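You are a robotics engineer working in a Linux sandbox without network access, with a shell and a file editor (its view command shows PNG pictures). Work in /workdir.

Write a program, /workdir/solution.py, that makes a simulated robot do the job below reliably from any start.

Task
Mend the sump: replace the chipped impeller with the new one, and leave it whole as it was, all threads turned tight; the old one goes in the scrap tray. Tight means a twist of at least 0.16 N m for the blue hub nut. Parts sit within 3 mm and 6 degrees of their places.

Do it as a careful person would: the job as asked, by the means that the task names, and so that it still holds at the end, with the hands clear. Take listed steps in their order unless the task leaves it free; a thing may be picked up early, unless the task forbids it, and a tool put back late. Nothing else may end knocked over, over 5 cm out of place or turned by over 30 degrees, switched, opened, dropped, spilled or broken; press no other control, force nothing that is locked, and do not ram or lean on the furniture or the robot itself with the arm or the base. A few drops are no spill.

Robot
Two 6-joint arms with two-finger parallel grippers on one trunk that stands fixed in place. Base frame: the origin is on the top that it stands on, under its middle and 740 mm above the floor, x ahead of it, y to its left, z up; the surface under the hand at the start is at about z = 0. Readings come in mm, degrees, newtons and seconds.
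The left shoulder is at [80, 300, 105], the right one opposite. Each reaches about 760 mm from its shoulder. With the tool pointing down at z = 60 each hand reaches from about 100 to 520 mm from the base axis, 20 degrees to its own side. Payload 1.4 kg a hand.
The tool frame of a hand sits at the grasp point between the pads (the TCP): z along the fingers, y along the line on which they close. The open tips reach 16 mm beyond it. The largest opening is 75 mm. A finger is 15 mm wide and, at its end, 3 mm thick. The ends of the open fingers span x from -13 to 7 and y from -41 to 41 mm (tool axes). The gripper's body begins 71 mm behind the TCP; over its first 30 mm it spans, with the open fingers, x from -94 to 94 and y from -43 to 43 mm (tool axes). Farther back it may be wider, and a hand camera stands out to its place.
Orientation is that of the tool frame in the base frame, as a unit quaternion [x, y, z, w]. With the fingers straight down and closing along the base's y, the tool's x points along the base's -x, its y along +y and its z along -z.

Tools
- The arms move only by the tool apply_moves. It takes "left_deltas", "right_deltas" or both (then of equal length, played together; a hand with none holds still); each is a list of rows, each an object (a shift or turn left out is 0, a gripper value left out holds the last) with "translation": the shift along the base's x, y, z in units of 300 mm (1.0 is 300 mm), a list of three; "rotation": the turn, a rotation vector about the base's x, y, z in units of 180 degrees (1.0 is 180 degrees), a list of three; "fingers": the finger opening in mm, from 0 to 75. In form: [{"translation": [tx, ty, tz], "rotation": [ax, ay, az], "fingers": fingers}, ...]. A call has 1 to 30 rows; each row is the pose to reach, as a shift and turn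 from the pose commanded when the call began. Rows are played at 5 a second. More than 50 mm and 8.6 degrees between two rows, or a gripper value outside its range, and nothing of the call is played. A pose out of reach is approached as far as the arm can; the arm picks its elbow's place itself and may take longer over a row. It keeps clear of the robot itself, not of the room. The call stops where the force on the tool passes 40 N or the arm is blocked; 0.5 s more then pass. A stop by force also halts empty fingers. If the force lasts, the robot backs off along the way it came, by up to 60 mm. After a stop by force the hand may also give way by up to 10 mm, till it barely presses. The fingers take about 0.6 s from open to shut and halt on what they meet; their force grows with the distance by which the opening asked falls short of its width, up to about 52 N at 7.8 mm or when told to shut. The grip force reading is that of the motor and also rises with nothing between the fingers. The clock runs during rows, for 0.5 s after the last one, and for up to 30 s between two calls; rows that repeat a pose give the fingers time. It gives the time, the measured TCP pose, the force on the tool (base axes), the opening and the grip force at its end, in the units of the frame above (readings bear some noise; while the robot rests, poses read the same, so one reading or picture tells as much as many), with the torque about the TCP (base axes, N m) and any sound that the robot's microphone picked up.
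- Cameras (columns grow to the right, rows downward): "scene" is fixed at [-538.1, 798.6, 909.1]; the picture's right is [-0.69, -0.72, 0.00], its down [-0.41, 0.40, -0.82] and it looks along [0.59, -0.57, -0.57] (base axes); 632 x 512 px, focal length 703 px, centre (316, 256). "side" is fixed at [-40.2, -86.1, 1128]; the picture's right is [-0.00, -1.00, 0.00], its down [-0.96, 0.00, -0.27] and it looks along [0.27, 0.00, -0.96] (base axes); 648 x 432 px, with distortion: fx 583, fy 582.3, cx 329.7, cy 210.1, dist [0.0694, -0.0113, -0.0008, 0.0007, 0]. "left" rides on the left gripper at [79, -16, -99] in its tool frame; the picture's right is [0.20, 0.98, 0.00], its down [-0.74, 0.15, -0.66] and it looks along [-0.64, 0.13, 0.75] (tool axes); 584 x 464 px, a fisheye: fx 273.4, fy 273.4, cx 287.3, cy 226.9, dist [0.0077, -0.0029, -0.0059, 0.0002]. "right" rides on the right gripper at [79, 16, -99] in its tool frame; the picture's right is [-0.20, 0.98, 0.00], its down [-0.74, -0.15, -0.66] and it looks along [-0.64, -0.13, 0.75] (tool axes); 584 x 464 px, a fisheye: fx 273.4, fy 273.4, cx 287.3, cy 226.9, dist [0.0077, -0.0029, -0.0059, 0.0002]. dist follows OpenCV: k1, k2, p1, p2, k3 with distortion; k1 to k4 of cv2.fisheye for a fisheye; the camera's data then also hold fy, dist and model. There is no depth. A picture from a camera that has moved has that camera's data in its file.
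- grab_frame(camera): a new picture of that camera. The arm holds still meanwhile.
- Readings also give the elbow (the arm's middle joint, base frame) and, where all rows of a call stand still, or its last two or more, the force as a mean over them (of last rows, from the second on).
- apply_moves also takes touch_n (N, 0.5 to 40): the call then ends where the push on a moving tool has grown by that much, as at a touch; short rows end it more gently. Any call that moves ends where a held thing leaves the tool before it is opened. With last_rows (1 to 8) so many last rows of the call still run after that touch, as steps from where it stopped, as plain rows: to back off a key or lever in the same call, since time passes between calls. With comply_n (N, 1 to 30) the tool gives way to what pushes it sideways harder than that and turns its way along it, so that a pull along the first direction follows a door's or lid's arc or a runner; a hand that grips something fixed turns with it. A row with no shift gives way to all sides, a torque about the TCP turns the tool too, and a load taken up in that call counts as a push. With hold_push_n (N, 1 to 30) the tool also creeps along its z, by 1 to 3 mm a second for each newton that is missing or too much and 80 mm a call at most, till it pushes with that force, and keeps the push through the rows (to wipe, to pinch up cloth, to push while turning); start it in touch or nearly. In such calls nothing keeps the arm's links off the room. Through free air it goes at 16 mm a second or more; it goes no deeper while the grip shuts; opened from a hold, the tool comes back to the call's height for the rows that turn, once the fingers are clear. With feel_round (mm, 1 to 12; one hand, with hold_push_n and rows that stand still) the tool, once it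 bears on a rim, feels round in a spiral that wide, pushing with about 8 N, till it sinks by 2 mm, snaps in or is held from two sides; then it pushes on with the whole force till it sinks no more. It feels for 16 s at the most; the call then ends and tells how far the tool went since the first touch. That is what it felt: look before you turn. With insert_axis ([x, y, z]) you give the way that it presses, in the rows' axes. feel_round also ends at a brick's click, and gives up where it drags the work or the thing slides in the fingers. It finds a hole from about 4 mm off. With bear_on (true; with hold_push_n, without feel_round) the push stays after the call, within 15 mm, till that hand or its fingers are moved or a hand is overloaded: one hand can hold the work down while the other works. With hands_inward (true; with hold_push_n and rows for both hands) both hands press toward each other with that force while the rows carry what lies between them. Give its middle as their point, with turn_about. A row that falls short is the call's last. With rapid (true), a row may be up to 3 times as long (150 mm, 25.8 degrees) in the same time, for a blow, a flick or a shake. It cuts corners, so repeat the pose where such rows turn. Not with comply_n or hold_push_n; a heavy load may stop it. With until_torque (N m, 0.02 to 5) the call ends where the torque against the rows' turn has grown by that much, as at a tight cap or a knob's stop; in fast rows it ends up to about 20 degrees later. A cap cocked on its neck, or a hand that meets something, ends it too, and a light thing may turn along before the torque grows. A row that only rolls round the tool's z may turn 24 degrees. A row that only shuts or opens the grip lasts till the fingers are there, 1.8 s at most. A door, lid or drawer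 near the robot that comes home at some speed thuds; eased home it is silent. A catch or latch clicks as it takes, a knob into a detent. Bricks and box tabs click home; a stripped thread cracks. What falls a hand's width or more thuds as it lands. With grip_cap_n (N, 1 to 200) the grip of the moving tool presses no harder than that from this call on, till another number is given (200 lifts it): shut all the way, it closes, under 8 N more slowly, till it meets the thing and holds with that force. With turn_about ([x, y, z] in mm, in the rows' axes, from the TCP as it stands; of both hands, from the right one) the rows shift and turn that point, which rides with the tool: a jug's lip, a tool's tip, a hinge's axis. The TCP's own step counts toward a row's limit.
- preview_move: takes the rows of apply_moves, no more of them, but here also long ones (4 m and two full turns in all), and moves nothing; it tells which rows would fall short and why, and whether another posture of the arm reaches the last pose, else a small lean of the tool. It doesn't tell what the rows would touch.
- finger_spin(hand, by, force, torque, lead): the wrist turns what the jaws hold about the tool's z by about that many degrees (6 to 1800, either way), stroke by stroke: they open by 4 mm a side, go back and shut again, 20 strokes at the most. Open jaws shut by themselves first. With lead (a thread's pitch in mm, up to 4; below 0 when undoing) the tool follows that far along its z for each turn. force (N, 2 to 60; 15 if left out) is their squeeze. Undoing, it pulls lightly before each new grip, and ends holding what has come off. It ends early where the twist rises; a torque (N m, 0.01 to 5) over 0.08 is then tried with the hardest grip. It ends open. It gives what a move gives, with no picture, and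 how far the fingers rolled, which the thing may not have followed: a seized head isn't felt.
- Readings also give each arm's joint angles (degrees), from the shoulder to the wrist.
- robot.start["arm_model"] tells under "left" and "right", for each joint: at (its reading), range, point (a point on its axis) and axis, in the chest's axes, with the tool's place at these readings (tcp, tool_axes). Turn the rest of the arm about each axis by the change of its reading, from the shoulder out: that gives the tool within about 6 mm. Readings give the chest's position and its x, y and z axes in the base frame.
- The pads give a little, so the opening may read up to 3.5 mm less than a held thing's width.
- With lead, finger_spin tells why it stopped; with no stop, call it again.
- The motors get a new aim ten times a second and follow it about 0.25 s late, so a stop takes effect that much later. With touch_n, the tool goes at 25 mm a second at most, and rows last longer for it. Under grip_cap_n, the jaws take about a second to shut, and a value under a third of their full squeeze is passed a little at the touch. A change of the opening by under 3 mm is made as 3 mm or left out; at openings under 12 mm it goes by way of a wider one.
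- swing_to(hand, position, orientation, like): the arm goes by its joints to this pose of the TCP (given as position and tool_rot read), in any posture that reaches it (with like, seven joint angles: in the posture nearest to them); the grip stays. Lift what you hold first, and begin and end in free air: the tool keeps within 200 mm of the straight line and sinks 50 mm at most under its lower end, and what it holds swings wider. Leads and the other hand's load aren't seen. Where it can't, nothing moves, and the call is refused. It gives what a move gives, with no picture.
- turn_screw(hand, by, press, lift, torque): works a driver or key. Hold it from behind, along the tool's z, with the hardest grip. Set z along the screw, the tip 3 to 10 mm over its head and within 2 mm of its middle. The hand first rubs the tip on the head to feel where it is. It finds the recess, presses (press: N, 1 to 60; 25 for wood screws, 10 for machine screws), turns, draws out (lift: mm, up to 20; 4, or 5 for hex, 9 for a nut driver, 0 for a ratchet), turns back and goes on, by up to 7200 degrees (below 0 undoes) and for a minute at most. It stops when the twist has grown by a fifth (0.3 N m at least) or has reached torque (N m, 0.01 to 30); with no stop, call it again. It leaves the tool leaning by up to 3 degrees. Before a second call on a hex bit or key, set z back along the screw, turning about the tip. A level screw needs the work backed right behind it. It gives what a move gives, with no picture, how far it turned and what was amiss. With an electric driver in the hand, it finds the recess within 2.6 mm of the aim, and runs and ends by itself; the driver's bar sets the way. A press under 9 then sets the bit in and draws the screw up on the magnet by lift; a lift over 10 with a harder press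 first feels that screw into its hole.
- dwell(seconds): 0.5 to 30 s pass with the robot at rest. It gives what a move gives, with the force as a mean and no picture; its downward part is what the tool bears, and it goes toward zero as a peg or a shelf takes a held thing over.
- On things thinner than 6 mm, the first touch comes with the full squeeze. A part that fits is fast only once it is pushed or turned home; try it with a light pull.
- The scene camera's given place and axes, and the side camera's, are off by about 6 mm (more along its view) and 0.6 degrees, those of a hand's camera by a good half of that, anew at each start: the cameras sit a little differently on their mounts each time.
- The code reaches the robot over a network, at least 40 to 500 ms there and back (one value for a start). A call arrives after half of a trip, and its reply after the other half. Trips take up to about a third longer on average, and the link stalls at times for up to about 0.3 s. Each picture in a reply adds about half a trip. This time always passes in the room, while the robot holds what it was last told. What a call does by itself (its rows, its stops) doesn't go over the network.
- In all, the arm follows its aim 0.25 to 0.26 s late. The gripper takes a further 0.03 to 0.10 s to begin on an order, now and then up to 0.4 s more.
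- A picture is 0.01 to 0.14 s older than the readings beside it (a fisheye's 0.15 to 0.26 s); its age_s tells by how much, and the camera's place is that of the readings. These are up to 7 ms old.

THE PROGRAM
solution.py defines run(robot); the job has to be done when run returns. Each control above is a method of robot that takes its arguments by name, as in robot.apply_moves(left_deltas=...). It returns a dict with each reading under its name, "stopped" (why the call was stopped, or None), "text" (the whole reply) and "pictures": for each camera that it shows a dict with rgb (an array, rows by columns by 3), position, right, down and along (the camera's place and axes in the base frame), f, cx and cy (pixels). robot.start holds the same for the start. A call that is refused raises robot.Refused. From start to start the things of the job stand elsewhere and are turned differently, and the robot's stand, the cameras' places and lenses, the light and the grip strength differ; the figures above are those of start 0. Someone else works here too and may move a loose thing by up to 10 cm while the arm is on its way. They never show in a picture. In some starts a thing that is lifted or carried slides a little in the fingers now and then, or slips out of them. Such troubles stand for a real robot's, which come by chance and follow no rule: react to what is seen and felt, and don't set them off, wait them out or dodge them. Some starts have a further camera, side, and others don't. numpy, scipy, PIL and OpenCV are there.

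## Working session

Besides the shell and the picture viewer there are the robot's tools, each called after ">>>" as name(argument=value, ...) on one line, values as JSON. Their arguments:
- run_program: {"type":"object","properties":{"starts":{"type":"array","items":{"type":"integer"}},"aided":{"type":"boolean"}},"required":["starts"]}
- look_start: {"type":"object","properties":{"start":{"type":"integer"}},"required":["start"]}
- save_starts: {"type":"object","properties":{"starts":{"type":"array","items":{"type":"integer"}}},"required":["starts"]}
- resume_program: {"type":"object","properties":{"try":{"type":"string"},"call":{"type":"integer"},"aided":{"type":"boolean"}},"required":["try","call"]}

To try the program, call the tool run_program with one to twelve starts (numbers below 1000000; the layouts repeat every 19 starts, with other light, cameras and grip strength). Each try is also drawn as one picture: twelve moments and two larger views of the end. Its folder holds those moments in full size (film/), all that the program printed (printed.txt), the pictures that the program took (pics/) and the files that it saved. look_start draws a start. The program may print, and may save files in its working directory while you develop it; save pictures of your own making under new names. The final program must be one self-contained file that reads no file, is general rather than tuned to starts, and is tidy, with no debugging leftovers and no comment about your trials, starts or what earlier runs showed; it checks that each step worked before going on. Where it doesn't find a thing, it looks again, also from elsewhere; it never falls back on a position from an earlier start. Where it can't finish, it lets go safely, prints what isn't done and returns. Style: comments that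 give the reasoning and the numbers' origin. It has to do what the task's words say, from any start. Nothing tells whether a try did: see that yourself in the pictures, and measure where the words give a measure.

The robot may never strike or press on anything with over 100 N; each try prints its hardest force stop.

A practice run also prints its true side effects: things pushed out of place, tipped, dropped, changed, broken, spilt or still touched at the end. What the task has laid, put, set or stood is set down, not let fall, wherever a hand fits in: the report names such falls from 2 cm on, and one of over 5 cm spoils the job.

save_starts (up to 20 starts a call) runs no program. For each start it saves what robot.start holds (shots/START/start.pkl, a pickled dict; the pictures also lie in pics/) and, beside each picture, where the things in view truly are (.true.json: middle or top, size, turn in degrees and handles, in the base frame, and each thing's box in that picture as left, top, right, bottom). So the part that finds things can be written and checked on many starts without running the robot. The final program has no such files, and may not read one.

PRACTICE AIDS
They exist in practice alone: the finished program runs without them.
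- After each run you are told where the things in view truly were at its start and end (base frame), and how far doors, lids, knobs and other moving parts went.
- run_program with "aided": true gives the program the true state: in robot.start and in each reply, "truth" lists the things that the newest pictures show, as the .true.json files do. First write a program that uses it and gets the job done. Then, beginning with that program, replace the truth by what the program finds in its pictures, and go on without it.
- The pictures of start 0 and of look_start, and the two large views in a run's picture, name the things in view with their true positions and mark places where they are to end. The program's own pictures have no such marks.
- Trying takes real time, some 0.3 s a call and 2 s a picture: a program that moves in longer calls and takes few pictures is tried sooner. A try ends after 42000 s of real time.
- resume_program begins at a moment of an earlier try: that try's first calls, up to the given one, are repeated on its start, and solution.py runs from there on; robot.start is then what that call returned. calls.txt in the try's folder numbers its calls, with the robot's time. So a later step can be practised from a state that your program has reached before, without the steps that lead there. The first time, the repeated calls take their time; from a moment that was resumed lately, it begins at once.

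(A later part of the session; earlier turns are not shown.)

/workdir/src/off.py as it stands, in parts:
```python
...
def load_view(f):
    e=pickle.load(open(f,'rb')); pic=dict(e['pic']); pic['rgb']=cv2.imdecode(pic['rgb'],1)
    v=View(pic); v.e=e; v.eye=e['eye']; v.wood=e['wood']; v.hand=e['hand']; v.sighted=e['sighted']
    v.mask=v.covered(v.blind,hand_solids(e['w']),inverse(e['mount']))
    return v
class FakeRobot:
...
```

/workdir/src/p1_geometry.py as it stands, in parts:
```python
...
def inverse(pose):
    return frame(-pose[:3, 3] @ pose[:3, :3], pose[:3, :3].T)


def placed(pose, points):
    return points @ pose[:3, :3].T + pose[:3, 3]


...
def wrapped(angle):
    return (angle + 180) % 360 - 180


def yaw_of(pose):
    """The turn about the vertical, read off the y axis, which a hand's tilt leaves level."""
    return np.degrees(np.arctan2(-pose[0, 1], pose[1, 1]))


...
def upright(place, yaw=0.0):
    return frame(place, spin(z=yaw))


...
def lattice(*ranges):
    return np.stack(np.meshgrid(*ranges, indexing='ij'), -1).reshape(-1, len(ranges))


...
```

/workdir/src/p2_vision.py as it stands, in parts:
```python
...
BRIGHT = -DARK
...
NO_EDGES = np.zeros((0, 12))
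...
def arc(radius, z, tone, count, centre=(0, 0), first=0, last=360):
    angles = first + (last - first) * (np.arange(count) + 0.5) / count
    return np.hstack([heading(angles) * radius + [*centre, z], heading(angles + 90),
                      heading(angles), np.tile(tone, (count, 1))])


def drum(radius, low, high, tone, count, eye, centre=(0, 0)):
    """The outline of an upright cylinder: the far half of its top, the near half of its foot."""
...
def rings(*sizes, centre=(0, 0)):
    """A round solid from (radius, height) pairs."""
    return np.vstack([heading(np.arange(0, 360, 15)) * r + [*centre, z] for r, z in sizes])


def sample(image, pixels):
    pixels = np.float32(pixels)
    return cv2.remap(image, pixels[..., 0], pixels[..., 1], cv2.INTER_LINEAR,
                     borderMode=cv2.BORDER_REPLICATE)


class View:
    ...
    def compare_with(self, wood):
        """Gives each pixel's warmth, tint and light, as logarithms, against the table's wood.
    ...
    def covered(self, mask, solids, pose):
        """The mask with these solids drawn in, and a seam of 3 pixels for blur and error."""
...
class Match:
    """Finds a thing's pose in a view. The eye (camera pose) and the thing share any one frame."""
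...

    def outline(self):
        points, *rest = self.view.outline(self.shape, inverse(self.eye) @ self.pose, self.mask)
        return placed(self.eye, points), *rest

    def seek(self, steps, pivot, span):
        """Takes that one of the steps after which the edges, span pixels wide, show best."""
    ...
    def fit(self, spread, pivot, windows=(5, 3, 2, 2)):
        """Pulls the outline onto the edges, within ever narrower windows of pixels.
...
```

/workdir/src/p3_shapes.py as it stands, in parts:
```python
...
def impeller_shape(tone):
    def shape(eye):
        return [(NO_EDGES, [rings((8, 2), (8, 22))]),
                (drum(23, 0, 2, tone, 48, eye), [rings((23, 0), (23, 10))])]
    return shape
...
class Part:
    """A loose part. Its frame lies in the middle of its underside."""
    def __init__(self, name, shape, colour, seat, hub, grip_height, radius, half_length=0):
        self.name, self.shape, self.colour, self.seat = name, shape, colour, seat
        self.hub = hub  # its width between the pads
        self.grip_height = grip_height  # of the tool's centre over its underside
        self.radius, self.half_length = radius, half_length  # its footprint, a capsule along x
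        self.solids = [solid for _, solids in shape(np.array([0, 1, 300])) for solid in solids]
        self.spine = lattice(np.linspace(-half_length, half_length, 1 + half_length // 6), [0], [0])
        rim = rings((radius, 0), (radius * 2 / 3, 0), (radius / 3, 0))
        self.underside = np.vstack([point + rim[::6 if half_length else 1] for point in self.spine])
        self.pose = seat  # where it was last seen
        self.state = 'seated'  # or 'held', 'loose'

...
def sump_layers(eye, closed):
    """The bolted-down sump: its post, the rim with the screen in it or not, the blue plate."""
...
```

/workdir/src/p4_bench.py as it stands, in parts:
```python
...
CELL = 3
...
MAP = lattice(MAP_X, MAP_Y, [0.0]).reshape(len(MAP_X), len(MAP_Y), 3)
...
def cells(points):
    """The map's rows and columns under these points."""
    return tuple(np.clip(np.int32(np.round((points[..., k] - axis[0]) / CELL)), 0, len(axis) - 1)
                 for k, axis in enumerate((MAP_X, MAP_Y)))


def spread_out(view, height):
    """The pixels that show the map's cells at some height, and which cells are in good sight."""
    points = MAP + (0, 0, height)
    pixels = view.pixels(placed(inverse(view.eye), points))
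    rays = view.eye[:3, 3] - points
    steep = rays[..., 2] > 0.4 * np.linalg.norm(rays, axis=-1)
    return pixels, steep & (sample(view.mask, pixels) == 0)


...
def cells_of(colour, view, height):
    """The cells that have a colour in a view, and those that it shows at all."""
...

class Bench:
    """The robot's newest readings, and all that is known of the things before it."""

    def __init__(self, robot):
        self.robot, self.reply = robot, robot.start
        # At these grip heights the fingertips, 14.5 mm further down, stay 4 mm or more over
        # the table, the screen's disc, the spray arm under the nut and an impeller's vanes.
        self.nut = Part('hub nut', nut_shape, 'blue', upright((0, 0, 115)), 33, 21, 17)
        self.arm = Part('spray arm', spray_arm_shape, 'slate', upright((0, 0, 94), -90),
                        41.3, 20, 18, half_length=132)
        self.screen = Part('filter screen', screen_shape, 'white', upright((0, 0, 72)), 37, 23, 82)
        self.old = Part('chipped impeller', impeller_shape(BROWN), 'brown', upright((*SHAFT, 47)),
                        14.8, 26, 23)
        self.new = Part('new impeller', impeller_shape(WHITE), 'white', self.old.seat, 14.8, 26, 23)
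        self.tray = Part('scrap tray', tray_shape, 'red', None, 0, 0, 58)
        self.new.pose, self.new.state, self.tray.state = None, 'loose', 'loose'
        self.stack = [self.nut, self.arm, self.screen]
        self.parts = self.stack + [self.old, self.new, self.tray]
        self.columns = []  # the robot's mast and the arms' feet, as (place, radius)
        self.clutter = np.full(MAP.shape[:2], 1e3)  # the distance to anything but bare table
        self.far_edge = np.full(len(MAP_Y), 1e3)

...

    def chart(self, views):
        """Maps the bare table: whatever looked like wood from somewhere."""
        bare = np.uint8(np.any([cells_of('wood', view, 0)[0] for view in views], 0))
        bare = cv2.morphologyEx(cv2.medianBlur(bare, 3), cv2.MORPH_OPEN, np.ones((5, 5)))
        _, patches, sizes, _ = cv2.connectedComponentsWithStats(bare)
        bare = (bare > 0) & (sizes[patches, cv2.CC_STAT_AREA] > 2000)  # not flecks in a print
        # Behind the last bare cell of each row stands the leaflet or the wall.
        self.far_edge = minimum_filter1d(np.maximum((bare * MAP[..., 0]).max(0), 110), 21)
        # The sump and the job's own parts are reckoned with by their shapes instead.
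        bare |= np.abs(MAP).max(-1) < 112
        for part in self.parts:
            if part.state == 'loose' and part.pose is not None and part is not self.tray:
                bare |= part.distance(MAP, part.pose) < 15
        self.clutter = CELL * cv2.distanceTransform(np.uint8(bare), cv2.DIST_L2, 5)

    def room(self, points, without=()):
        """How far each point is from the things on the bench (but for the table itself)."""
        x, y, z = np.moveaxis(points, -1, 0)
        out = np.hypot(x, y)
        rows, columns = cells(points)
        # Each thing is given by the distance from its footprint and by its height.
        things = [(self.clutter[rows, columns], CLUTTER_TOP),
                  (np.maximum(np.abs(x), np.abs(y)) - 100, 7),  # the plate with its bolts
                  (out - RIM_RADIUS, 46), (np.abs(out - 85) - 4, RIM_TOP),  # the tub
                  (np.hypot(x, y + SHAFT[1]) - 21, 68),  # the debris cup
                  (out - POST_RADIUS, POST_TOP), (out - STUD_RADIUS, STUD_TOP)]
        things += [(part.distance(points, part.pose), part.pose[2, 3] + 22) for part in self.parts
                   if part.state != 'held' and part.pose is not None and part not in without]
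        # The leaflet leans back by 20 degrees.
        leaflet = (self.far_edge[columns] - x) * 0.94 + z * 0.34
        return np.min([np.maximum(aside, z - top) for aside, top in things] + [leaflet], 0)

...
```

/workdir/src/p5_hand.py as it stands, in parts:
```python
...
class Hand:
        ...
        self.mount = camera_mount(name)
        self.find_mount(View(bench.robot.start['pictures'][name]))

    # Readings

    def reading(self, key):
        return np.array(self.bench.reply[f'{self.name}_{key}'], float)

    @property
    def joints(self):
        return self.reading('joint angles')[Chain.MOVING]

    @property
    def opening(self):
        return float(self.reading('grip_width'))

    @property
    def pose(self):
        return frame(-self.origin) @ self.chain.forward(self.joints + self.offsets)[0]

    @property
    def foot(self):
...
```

View /tmp/m.png

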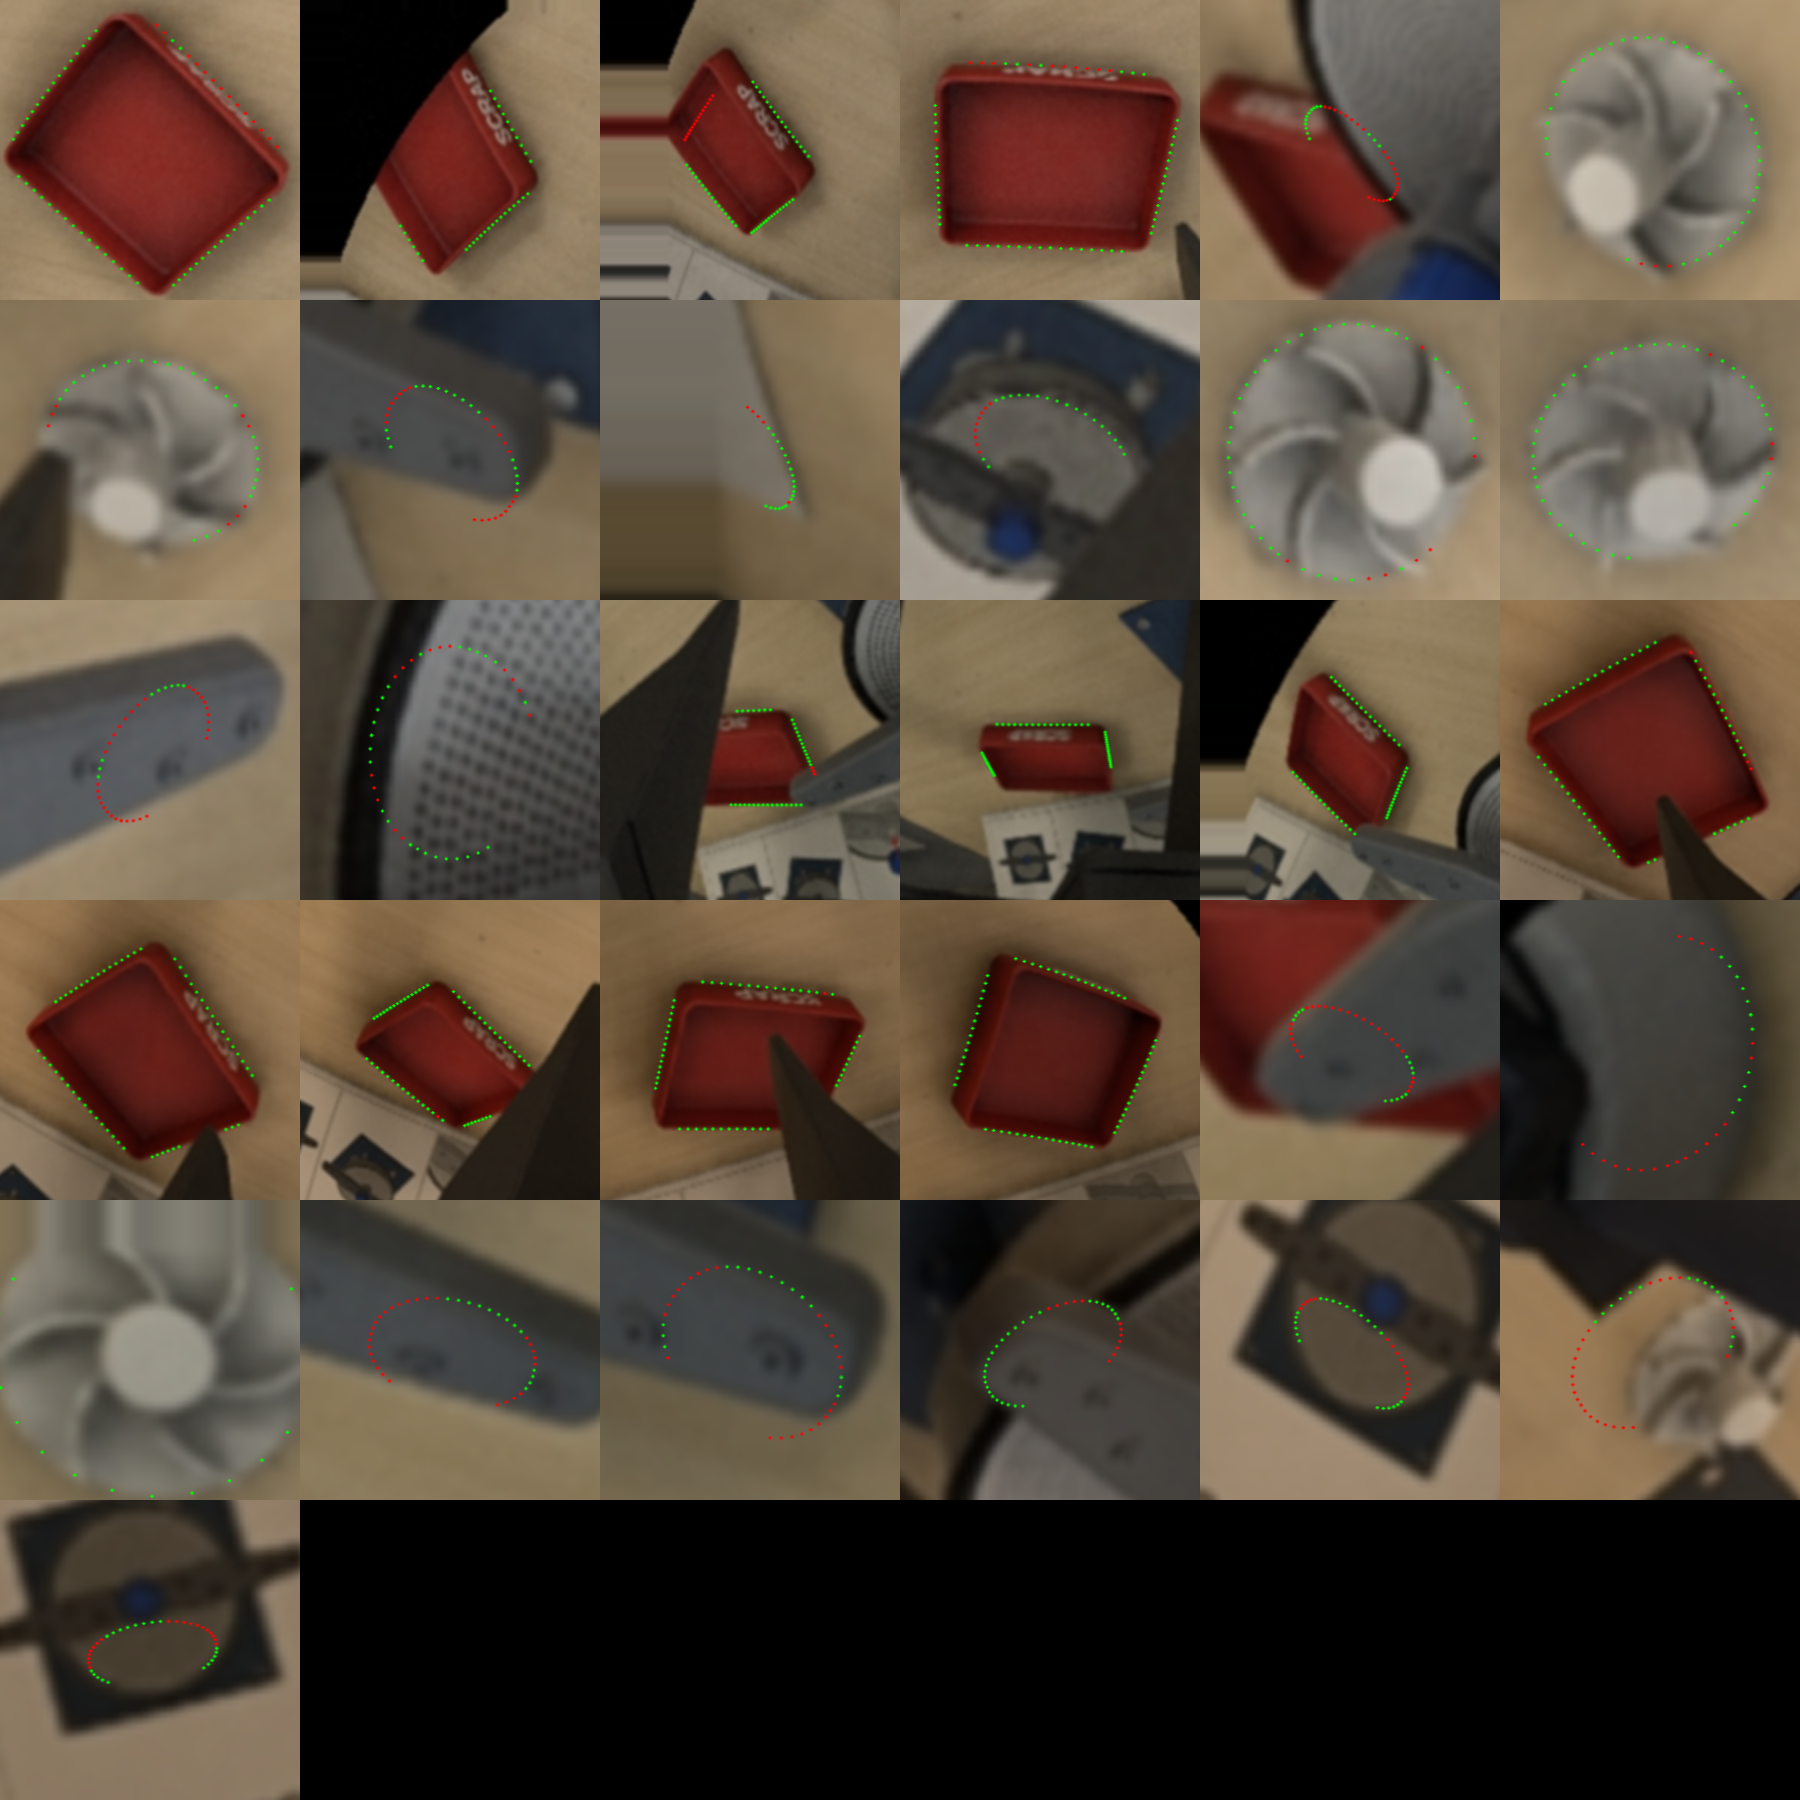

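```bash
cd /workdir/src; python3 - <<'E'
p='/workdir/src/p4_bench.py'; s=open(p).read()
a=s.index('def spread_out'); b=s.index('class Bench:')
s=s[:a]+'''def spread_out(view, mask, height):
    """The pixels that show the map's cells at some height, and which cells are in good sight."""
    points = MAP + (0, 0, height)
    pixels = view.pixels(placed(inverse(view.eye), points))
    rays = view.eye[:3, 3] - points
    steep = rays[..., 2] > 0.4 * np.linalg.norm(rays, axis=-1)
    return pixels, steep & (sample(mask, pixels) == 0)


def wood_in(views):
    """The table's colour: the median of all that lies about the sump, which is mostly bare."""
    about = (np.abs(MAP - (-60, 0, 0)) < (170, 280, 1)).all(-1) & (np.abs(MAP).max(-1) > 120)
    spreads = [(view.image, *spread_out(view, view.mask, 0)) for view in views]
    return np.median(np.vstack([sample(image, pixels)[seen & about]
                                for image, pixels, seen in spreads]), 0) + 4


def colour_map(view, mask, height):
    """For each colour the map's cells that show it; under 'any' all that are in sight."""
    pixels, seen = spread_out(view, mask, height)
    warmth, tint, light = np.moveaxis(sample(view.shades, pixels), -1, 0)
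    # White has a warmth of -0.22, the greys -0.4, the nut's blue -2 and brown +0.7.
    grey = seen & (warmth < -0.11) & (warmth > -1.1) & (np.abs(tint) < 0.15)
    return {'any': seen,
            'wood': seen & (warmth > -0.11) & (warmth < 0.2) & (np.abs(tint) < 0.1) & (light > -0.8),
            'white': grey & (light > -0.9),
            'slate': grey & (light < -0.3),
            'blue': seen & (warmth < -1.3),
            'brown': seen & (warmth > 0.35) & (tint > -0.2),
            'red': seen & (warmth > 0.3) & (tint < -0.35)}


def likely_poses(part, maps, allowed):
    """The three poses in which the part's footprint has most of its colour, and wood around."""
    coloured, wooden, seen = (np.float32(np.sum([colours[key] for colours in maps], 0))
                              for key in (part.colour, 'wood', 'any'))
    layers = coloured / np.maximum(seen, 1), np.minimum(wooden, 1), np.minimum(seen, 1)
    reach = int((part.half_length + part.radius + 24) / CELL)
    span = np.arange(-reach, reach + 1) * CELL
    patch = lattice(span, span, [0]).reshape(len(span), len(span), 3)
    yaws = np.arange(0, 180, 5) if part.half_length else [0]

    def share(layer, zone):
        return cv2.filter2D(layer, -1, np.float32(zone / zone.sum()), borderType=0)

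    merits = []
    for yaw in yaws:
        distance = part.distance(patch, upright((0, 0, 0), yaw))
        inside, border = distance < -2, (distance > 6) & (distance < 20)
        # What is out of sight counts half.
        merits.append(share(layers[0] + (1 - layers[2]) / 2, inside)
                      * share(layers[1] + (1 - layers[2]) / 2, border) * allowed)
    merit, turned = np.max(merits, 0), np.argmax(merits, 0)
    for _ in range(3):
        peak = np.unravel_index(merit.argmax(), merit.shape)
        if merit[peak] > 0.3:
            yield upright(MAP[peak], yaws[turned[peak]])
        merit[np.linalg.norm(MAP - MAP[peak], axis=-1) < 30] = 0


'''+s[b:]
s=s.replace("cells_of('wood', view, 0)[0]","colour_map(view, view.mask, 0)['wood']")
s=s.replace('''    def chart(self, views):''','''    def hidden(self, view, but=None):
        """The view's mask with the sump and the known parts drawn in, but for one of them."""
        solids = [solid for _, solids in sump_layers(view.eye[:3, 3], True) for solid in solids]
        solids += [placed(part.pose, solid) for part in self.parts for solid in part.solids
                   if part is not but and part.state in ('seated', 'loose')]
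        return view.covered(view.mask, solids, inverse(view.eye))

    def find(self, part, views, within=1e3):
        """Looks for a part on the table, that far around its last place; True if it is found."""
        masks = [self.hidden(view, part) for view in views]
        maps = [colour_map(view, mask, 8) for view, mask in zip(views, masks)]
        allowed = np.linalg.norm((MAP - part.pose[:3, 3])[..., :2], axis=-1) < within
        ways = np.arange(-15, 16, 3)
        turns = range(0, 180, 10) if part is self.tray else [0]
        spread = [5, 5, 1.5, 0.4, 0.4, 5 if part in (self.tray, self.arm) else 0.01]
        matches = []
        for guess in likely_poses(part, maps, allowed & (MAP[..., 0] < self.far_edge)):
            for view, mask, colours in zip(views, masks, maps):
                for turn in turns if colours['any'][cells(guess[:3, 3])] or len(views) == 1 else []:
                    match = Match(view, view.eye, part.shape, guess @ upright((0, 0, 0), turn), mask)
                    match.seek(lattice(ways, ways), guess[:3, 3], 3)
                    matches.append(match.fit(spread, match.pose[:3, 3], (7, 5, 3, 2, 2)))
            if any(match.good for match in matches):
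                best = max(matches, key=lambda match: match.count * match.share)
                # Looks tell a round part's turn not at all and the others' only by half turns.
                turn = wrapped(2 * (yaw_of(best.pose) - yaw_of(part.pose))) / 2
                yaw = yaw_of(part.pose) + (turn if part in (self.tray, self.arm) else 0)
                part.pose, part.state = upright(best.pose[:3, 3], yaw), 'loose'
                return True
        return False

    def chart(self, views):''')
s=s.replace("self.new.pose, self.new.state, self.tray.state = None, 'loose', 'loose'","self.new.state = self.tray.state = 'lost'")
s=s.replace("Part('scrap tray', tray_shape, 'red', None, 0, 0, 58)","Part('scrap tray', tray_shape, 'red', np.eye(4), 0, 0, 58)")
s=s.replace("if part.state == 'loose' and part.pose is not None and part is not self.tray:","if part.state == 'loose' and part is not self.tray:")
s=s.replace("if part.state != 'held' and part.pose is not None and part not in without]","if part.state in ('seated', 'loose') and part not in without]")
open(p,'w').write(s)
p='/workdir/src/p2_vision.py'; s=open(p).read()
s=s.replace('''    def outline(self):
        points, *rest''','''    @property
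    def good(self):
        return self.share > 0.65 and self.count >= 20

    def outline(self):
        points, *rest''')
open(p,'w').write(s)
p='/workdir/src/p3_shapes.py'; s=open(p).read()
s=s.replace('''        return [(NO_EDGES, [rings((8, 2), (8, 22))]),
                (drum(23, 0, 2, tone, 48, eye), [rings((23, 0), (23, 10))])]''','''        return [(arc(7.6, 22, BRIGHT, 20), [rings((8, 2), (8, 22))]),
                (drum(24, 0, 2, tone, 48, eye), [rings((24, 0), (24, 10))])]''')
s=s.replace("or 'held', 'loose'","or 'held', 'loose' on the table, 'scrapped', 'lost'")
open(p,'w').write(s)
E
sed -i 's/14.8, 26, 23)/14.8, 26, 24)/' p4_bench.py
cat > /tmp/a.py <<'E'
exec(open('/workdir/src/off.py').read())
ims=[]
for st in (4,13):
  vs=[load_view(f) for f in sorted(glob.glob(f'/workdir/runs/022_start{st}/look_*.pkl'))]
  for h in ('left','right'):
    wood=wood_in([v for v in vs if v.hand==h])
    for v in vs:
        if v.hand==h: v.compare_with(wood)
  b=Bench(FakeRobot(st)); b.chart(vs)
  for part in (b.tray,b.new):
    t=time.process_time(); print(b.find(part,vs),part.pose[:3,3],yaw_of(part.pose),time.process_time()-t)
    p0=part.pose
    for k,v in enumerate(vs):
        part.pose=p0
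        if b.find(part,[v],130): print('   ',k,part.pose[:3,3],round(yaw_of(part.pose)))
E
python3 /tmp/a.py
```

```text
True [   0.85 -273.74   -3.84] 59.089920684806316 0.508530442
    5 [  -1.33 -272.17   -1.11] 59
    6 [   1.24 -274.76   -4.66] 59
    7 [   3.19 -274.68   -5.67] 59
    8 [   0.49 -273.58   -3.02] 59
    9 [  -2.53 -272.91   -0.38] 59
True [-225.91   69.65   -1.32] -0.0 0.1488615150000001
    1 [-226.05   66.53   -2.74] 0
    2 [-225.34   64.32   -2.95] 0
    6 [-225.91   69.65   -1.32] 0
    7 [-224.31   71.41   -3.45] 0
True [  31.23 -268.44   -7.97] 60.63253010877119 0.8261948559999999
    0 [  29.75 -271.57   -4.09] 60
    1 [  26.93 -271.29   -2.7 ] 59
    2 [  34.25 -275.55   -5.47] 60
    3 [  28.5  -271.83   -3.75] 60
    5 [  30.2  -265.56   -5.57] 61
    6 [  31.33 -267.31   -5.69] 61
    7 [  31.79 -270.69   -1.29] 61
    8 [  30.8  -267.47   -4.49] 61
    9 [  31.23 -268.44   -7.97] 61
True [-314.43   63.67    1.83] -0.0 0.14679994200000035
    2 [-314.43   63.67    1.83] 0
    7 [-317.03   73.1    -3.5 ] 0
```

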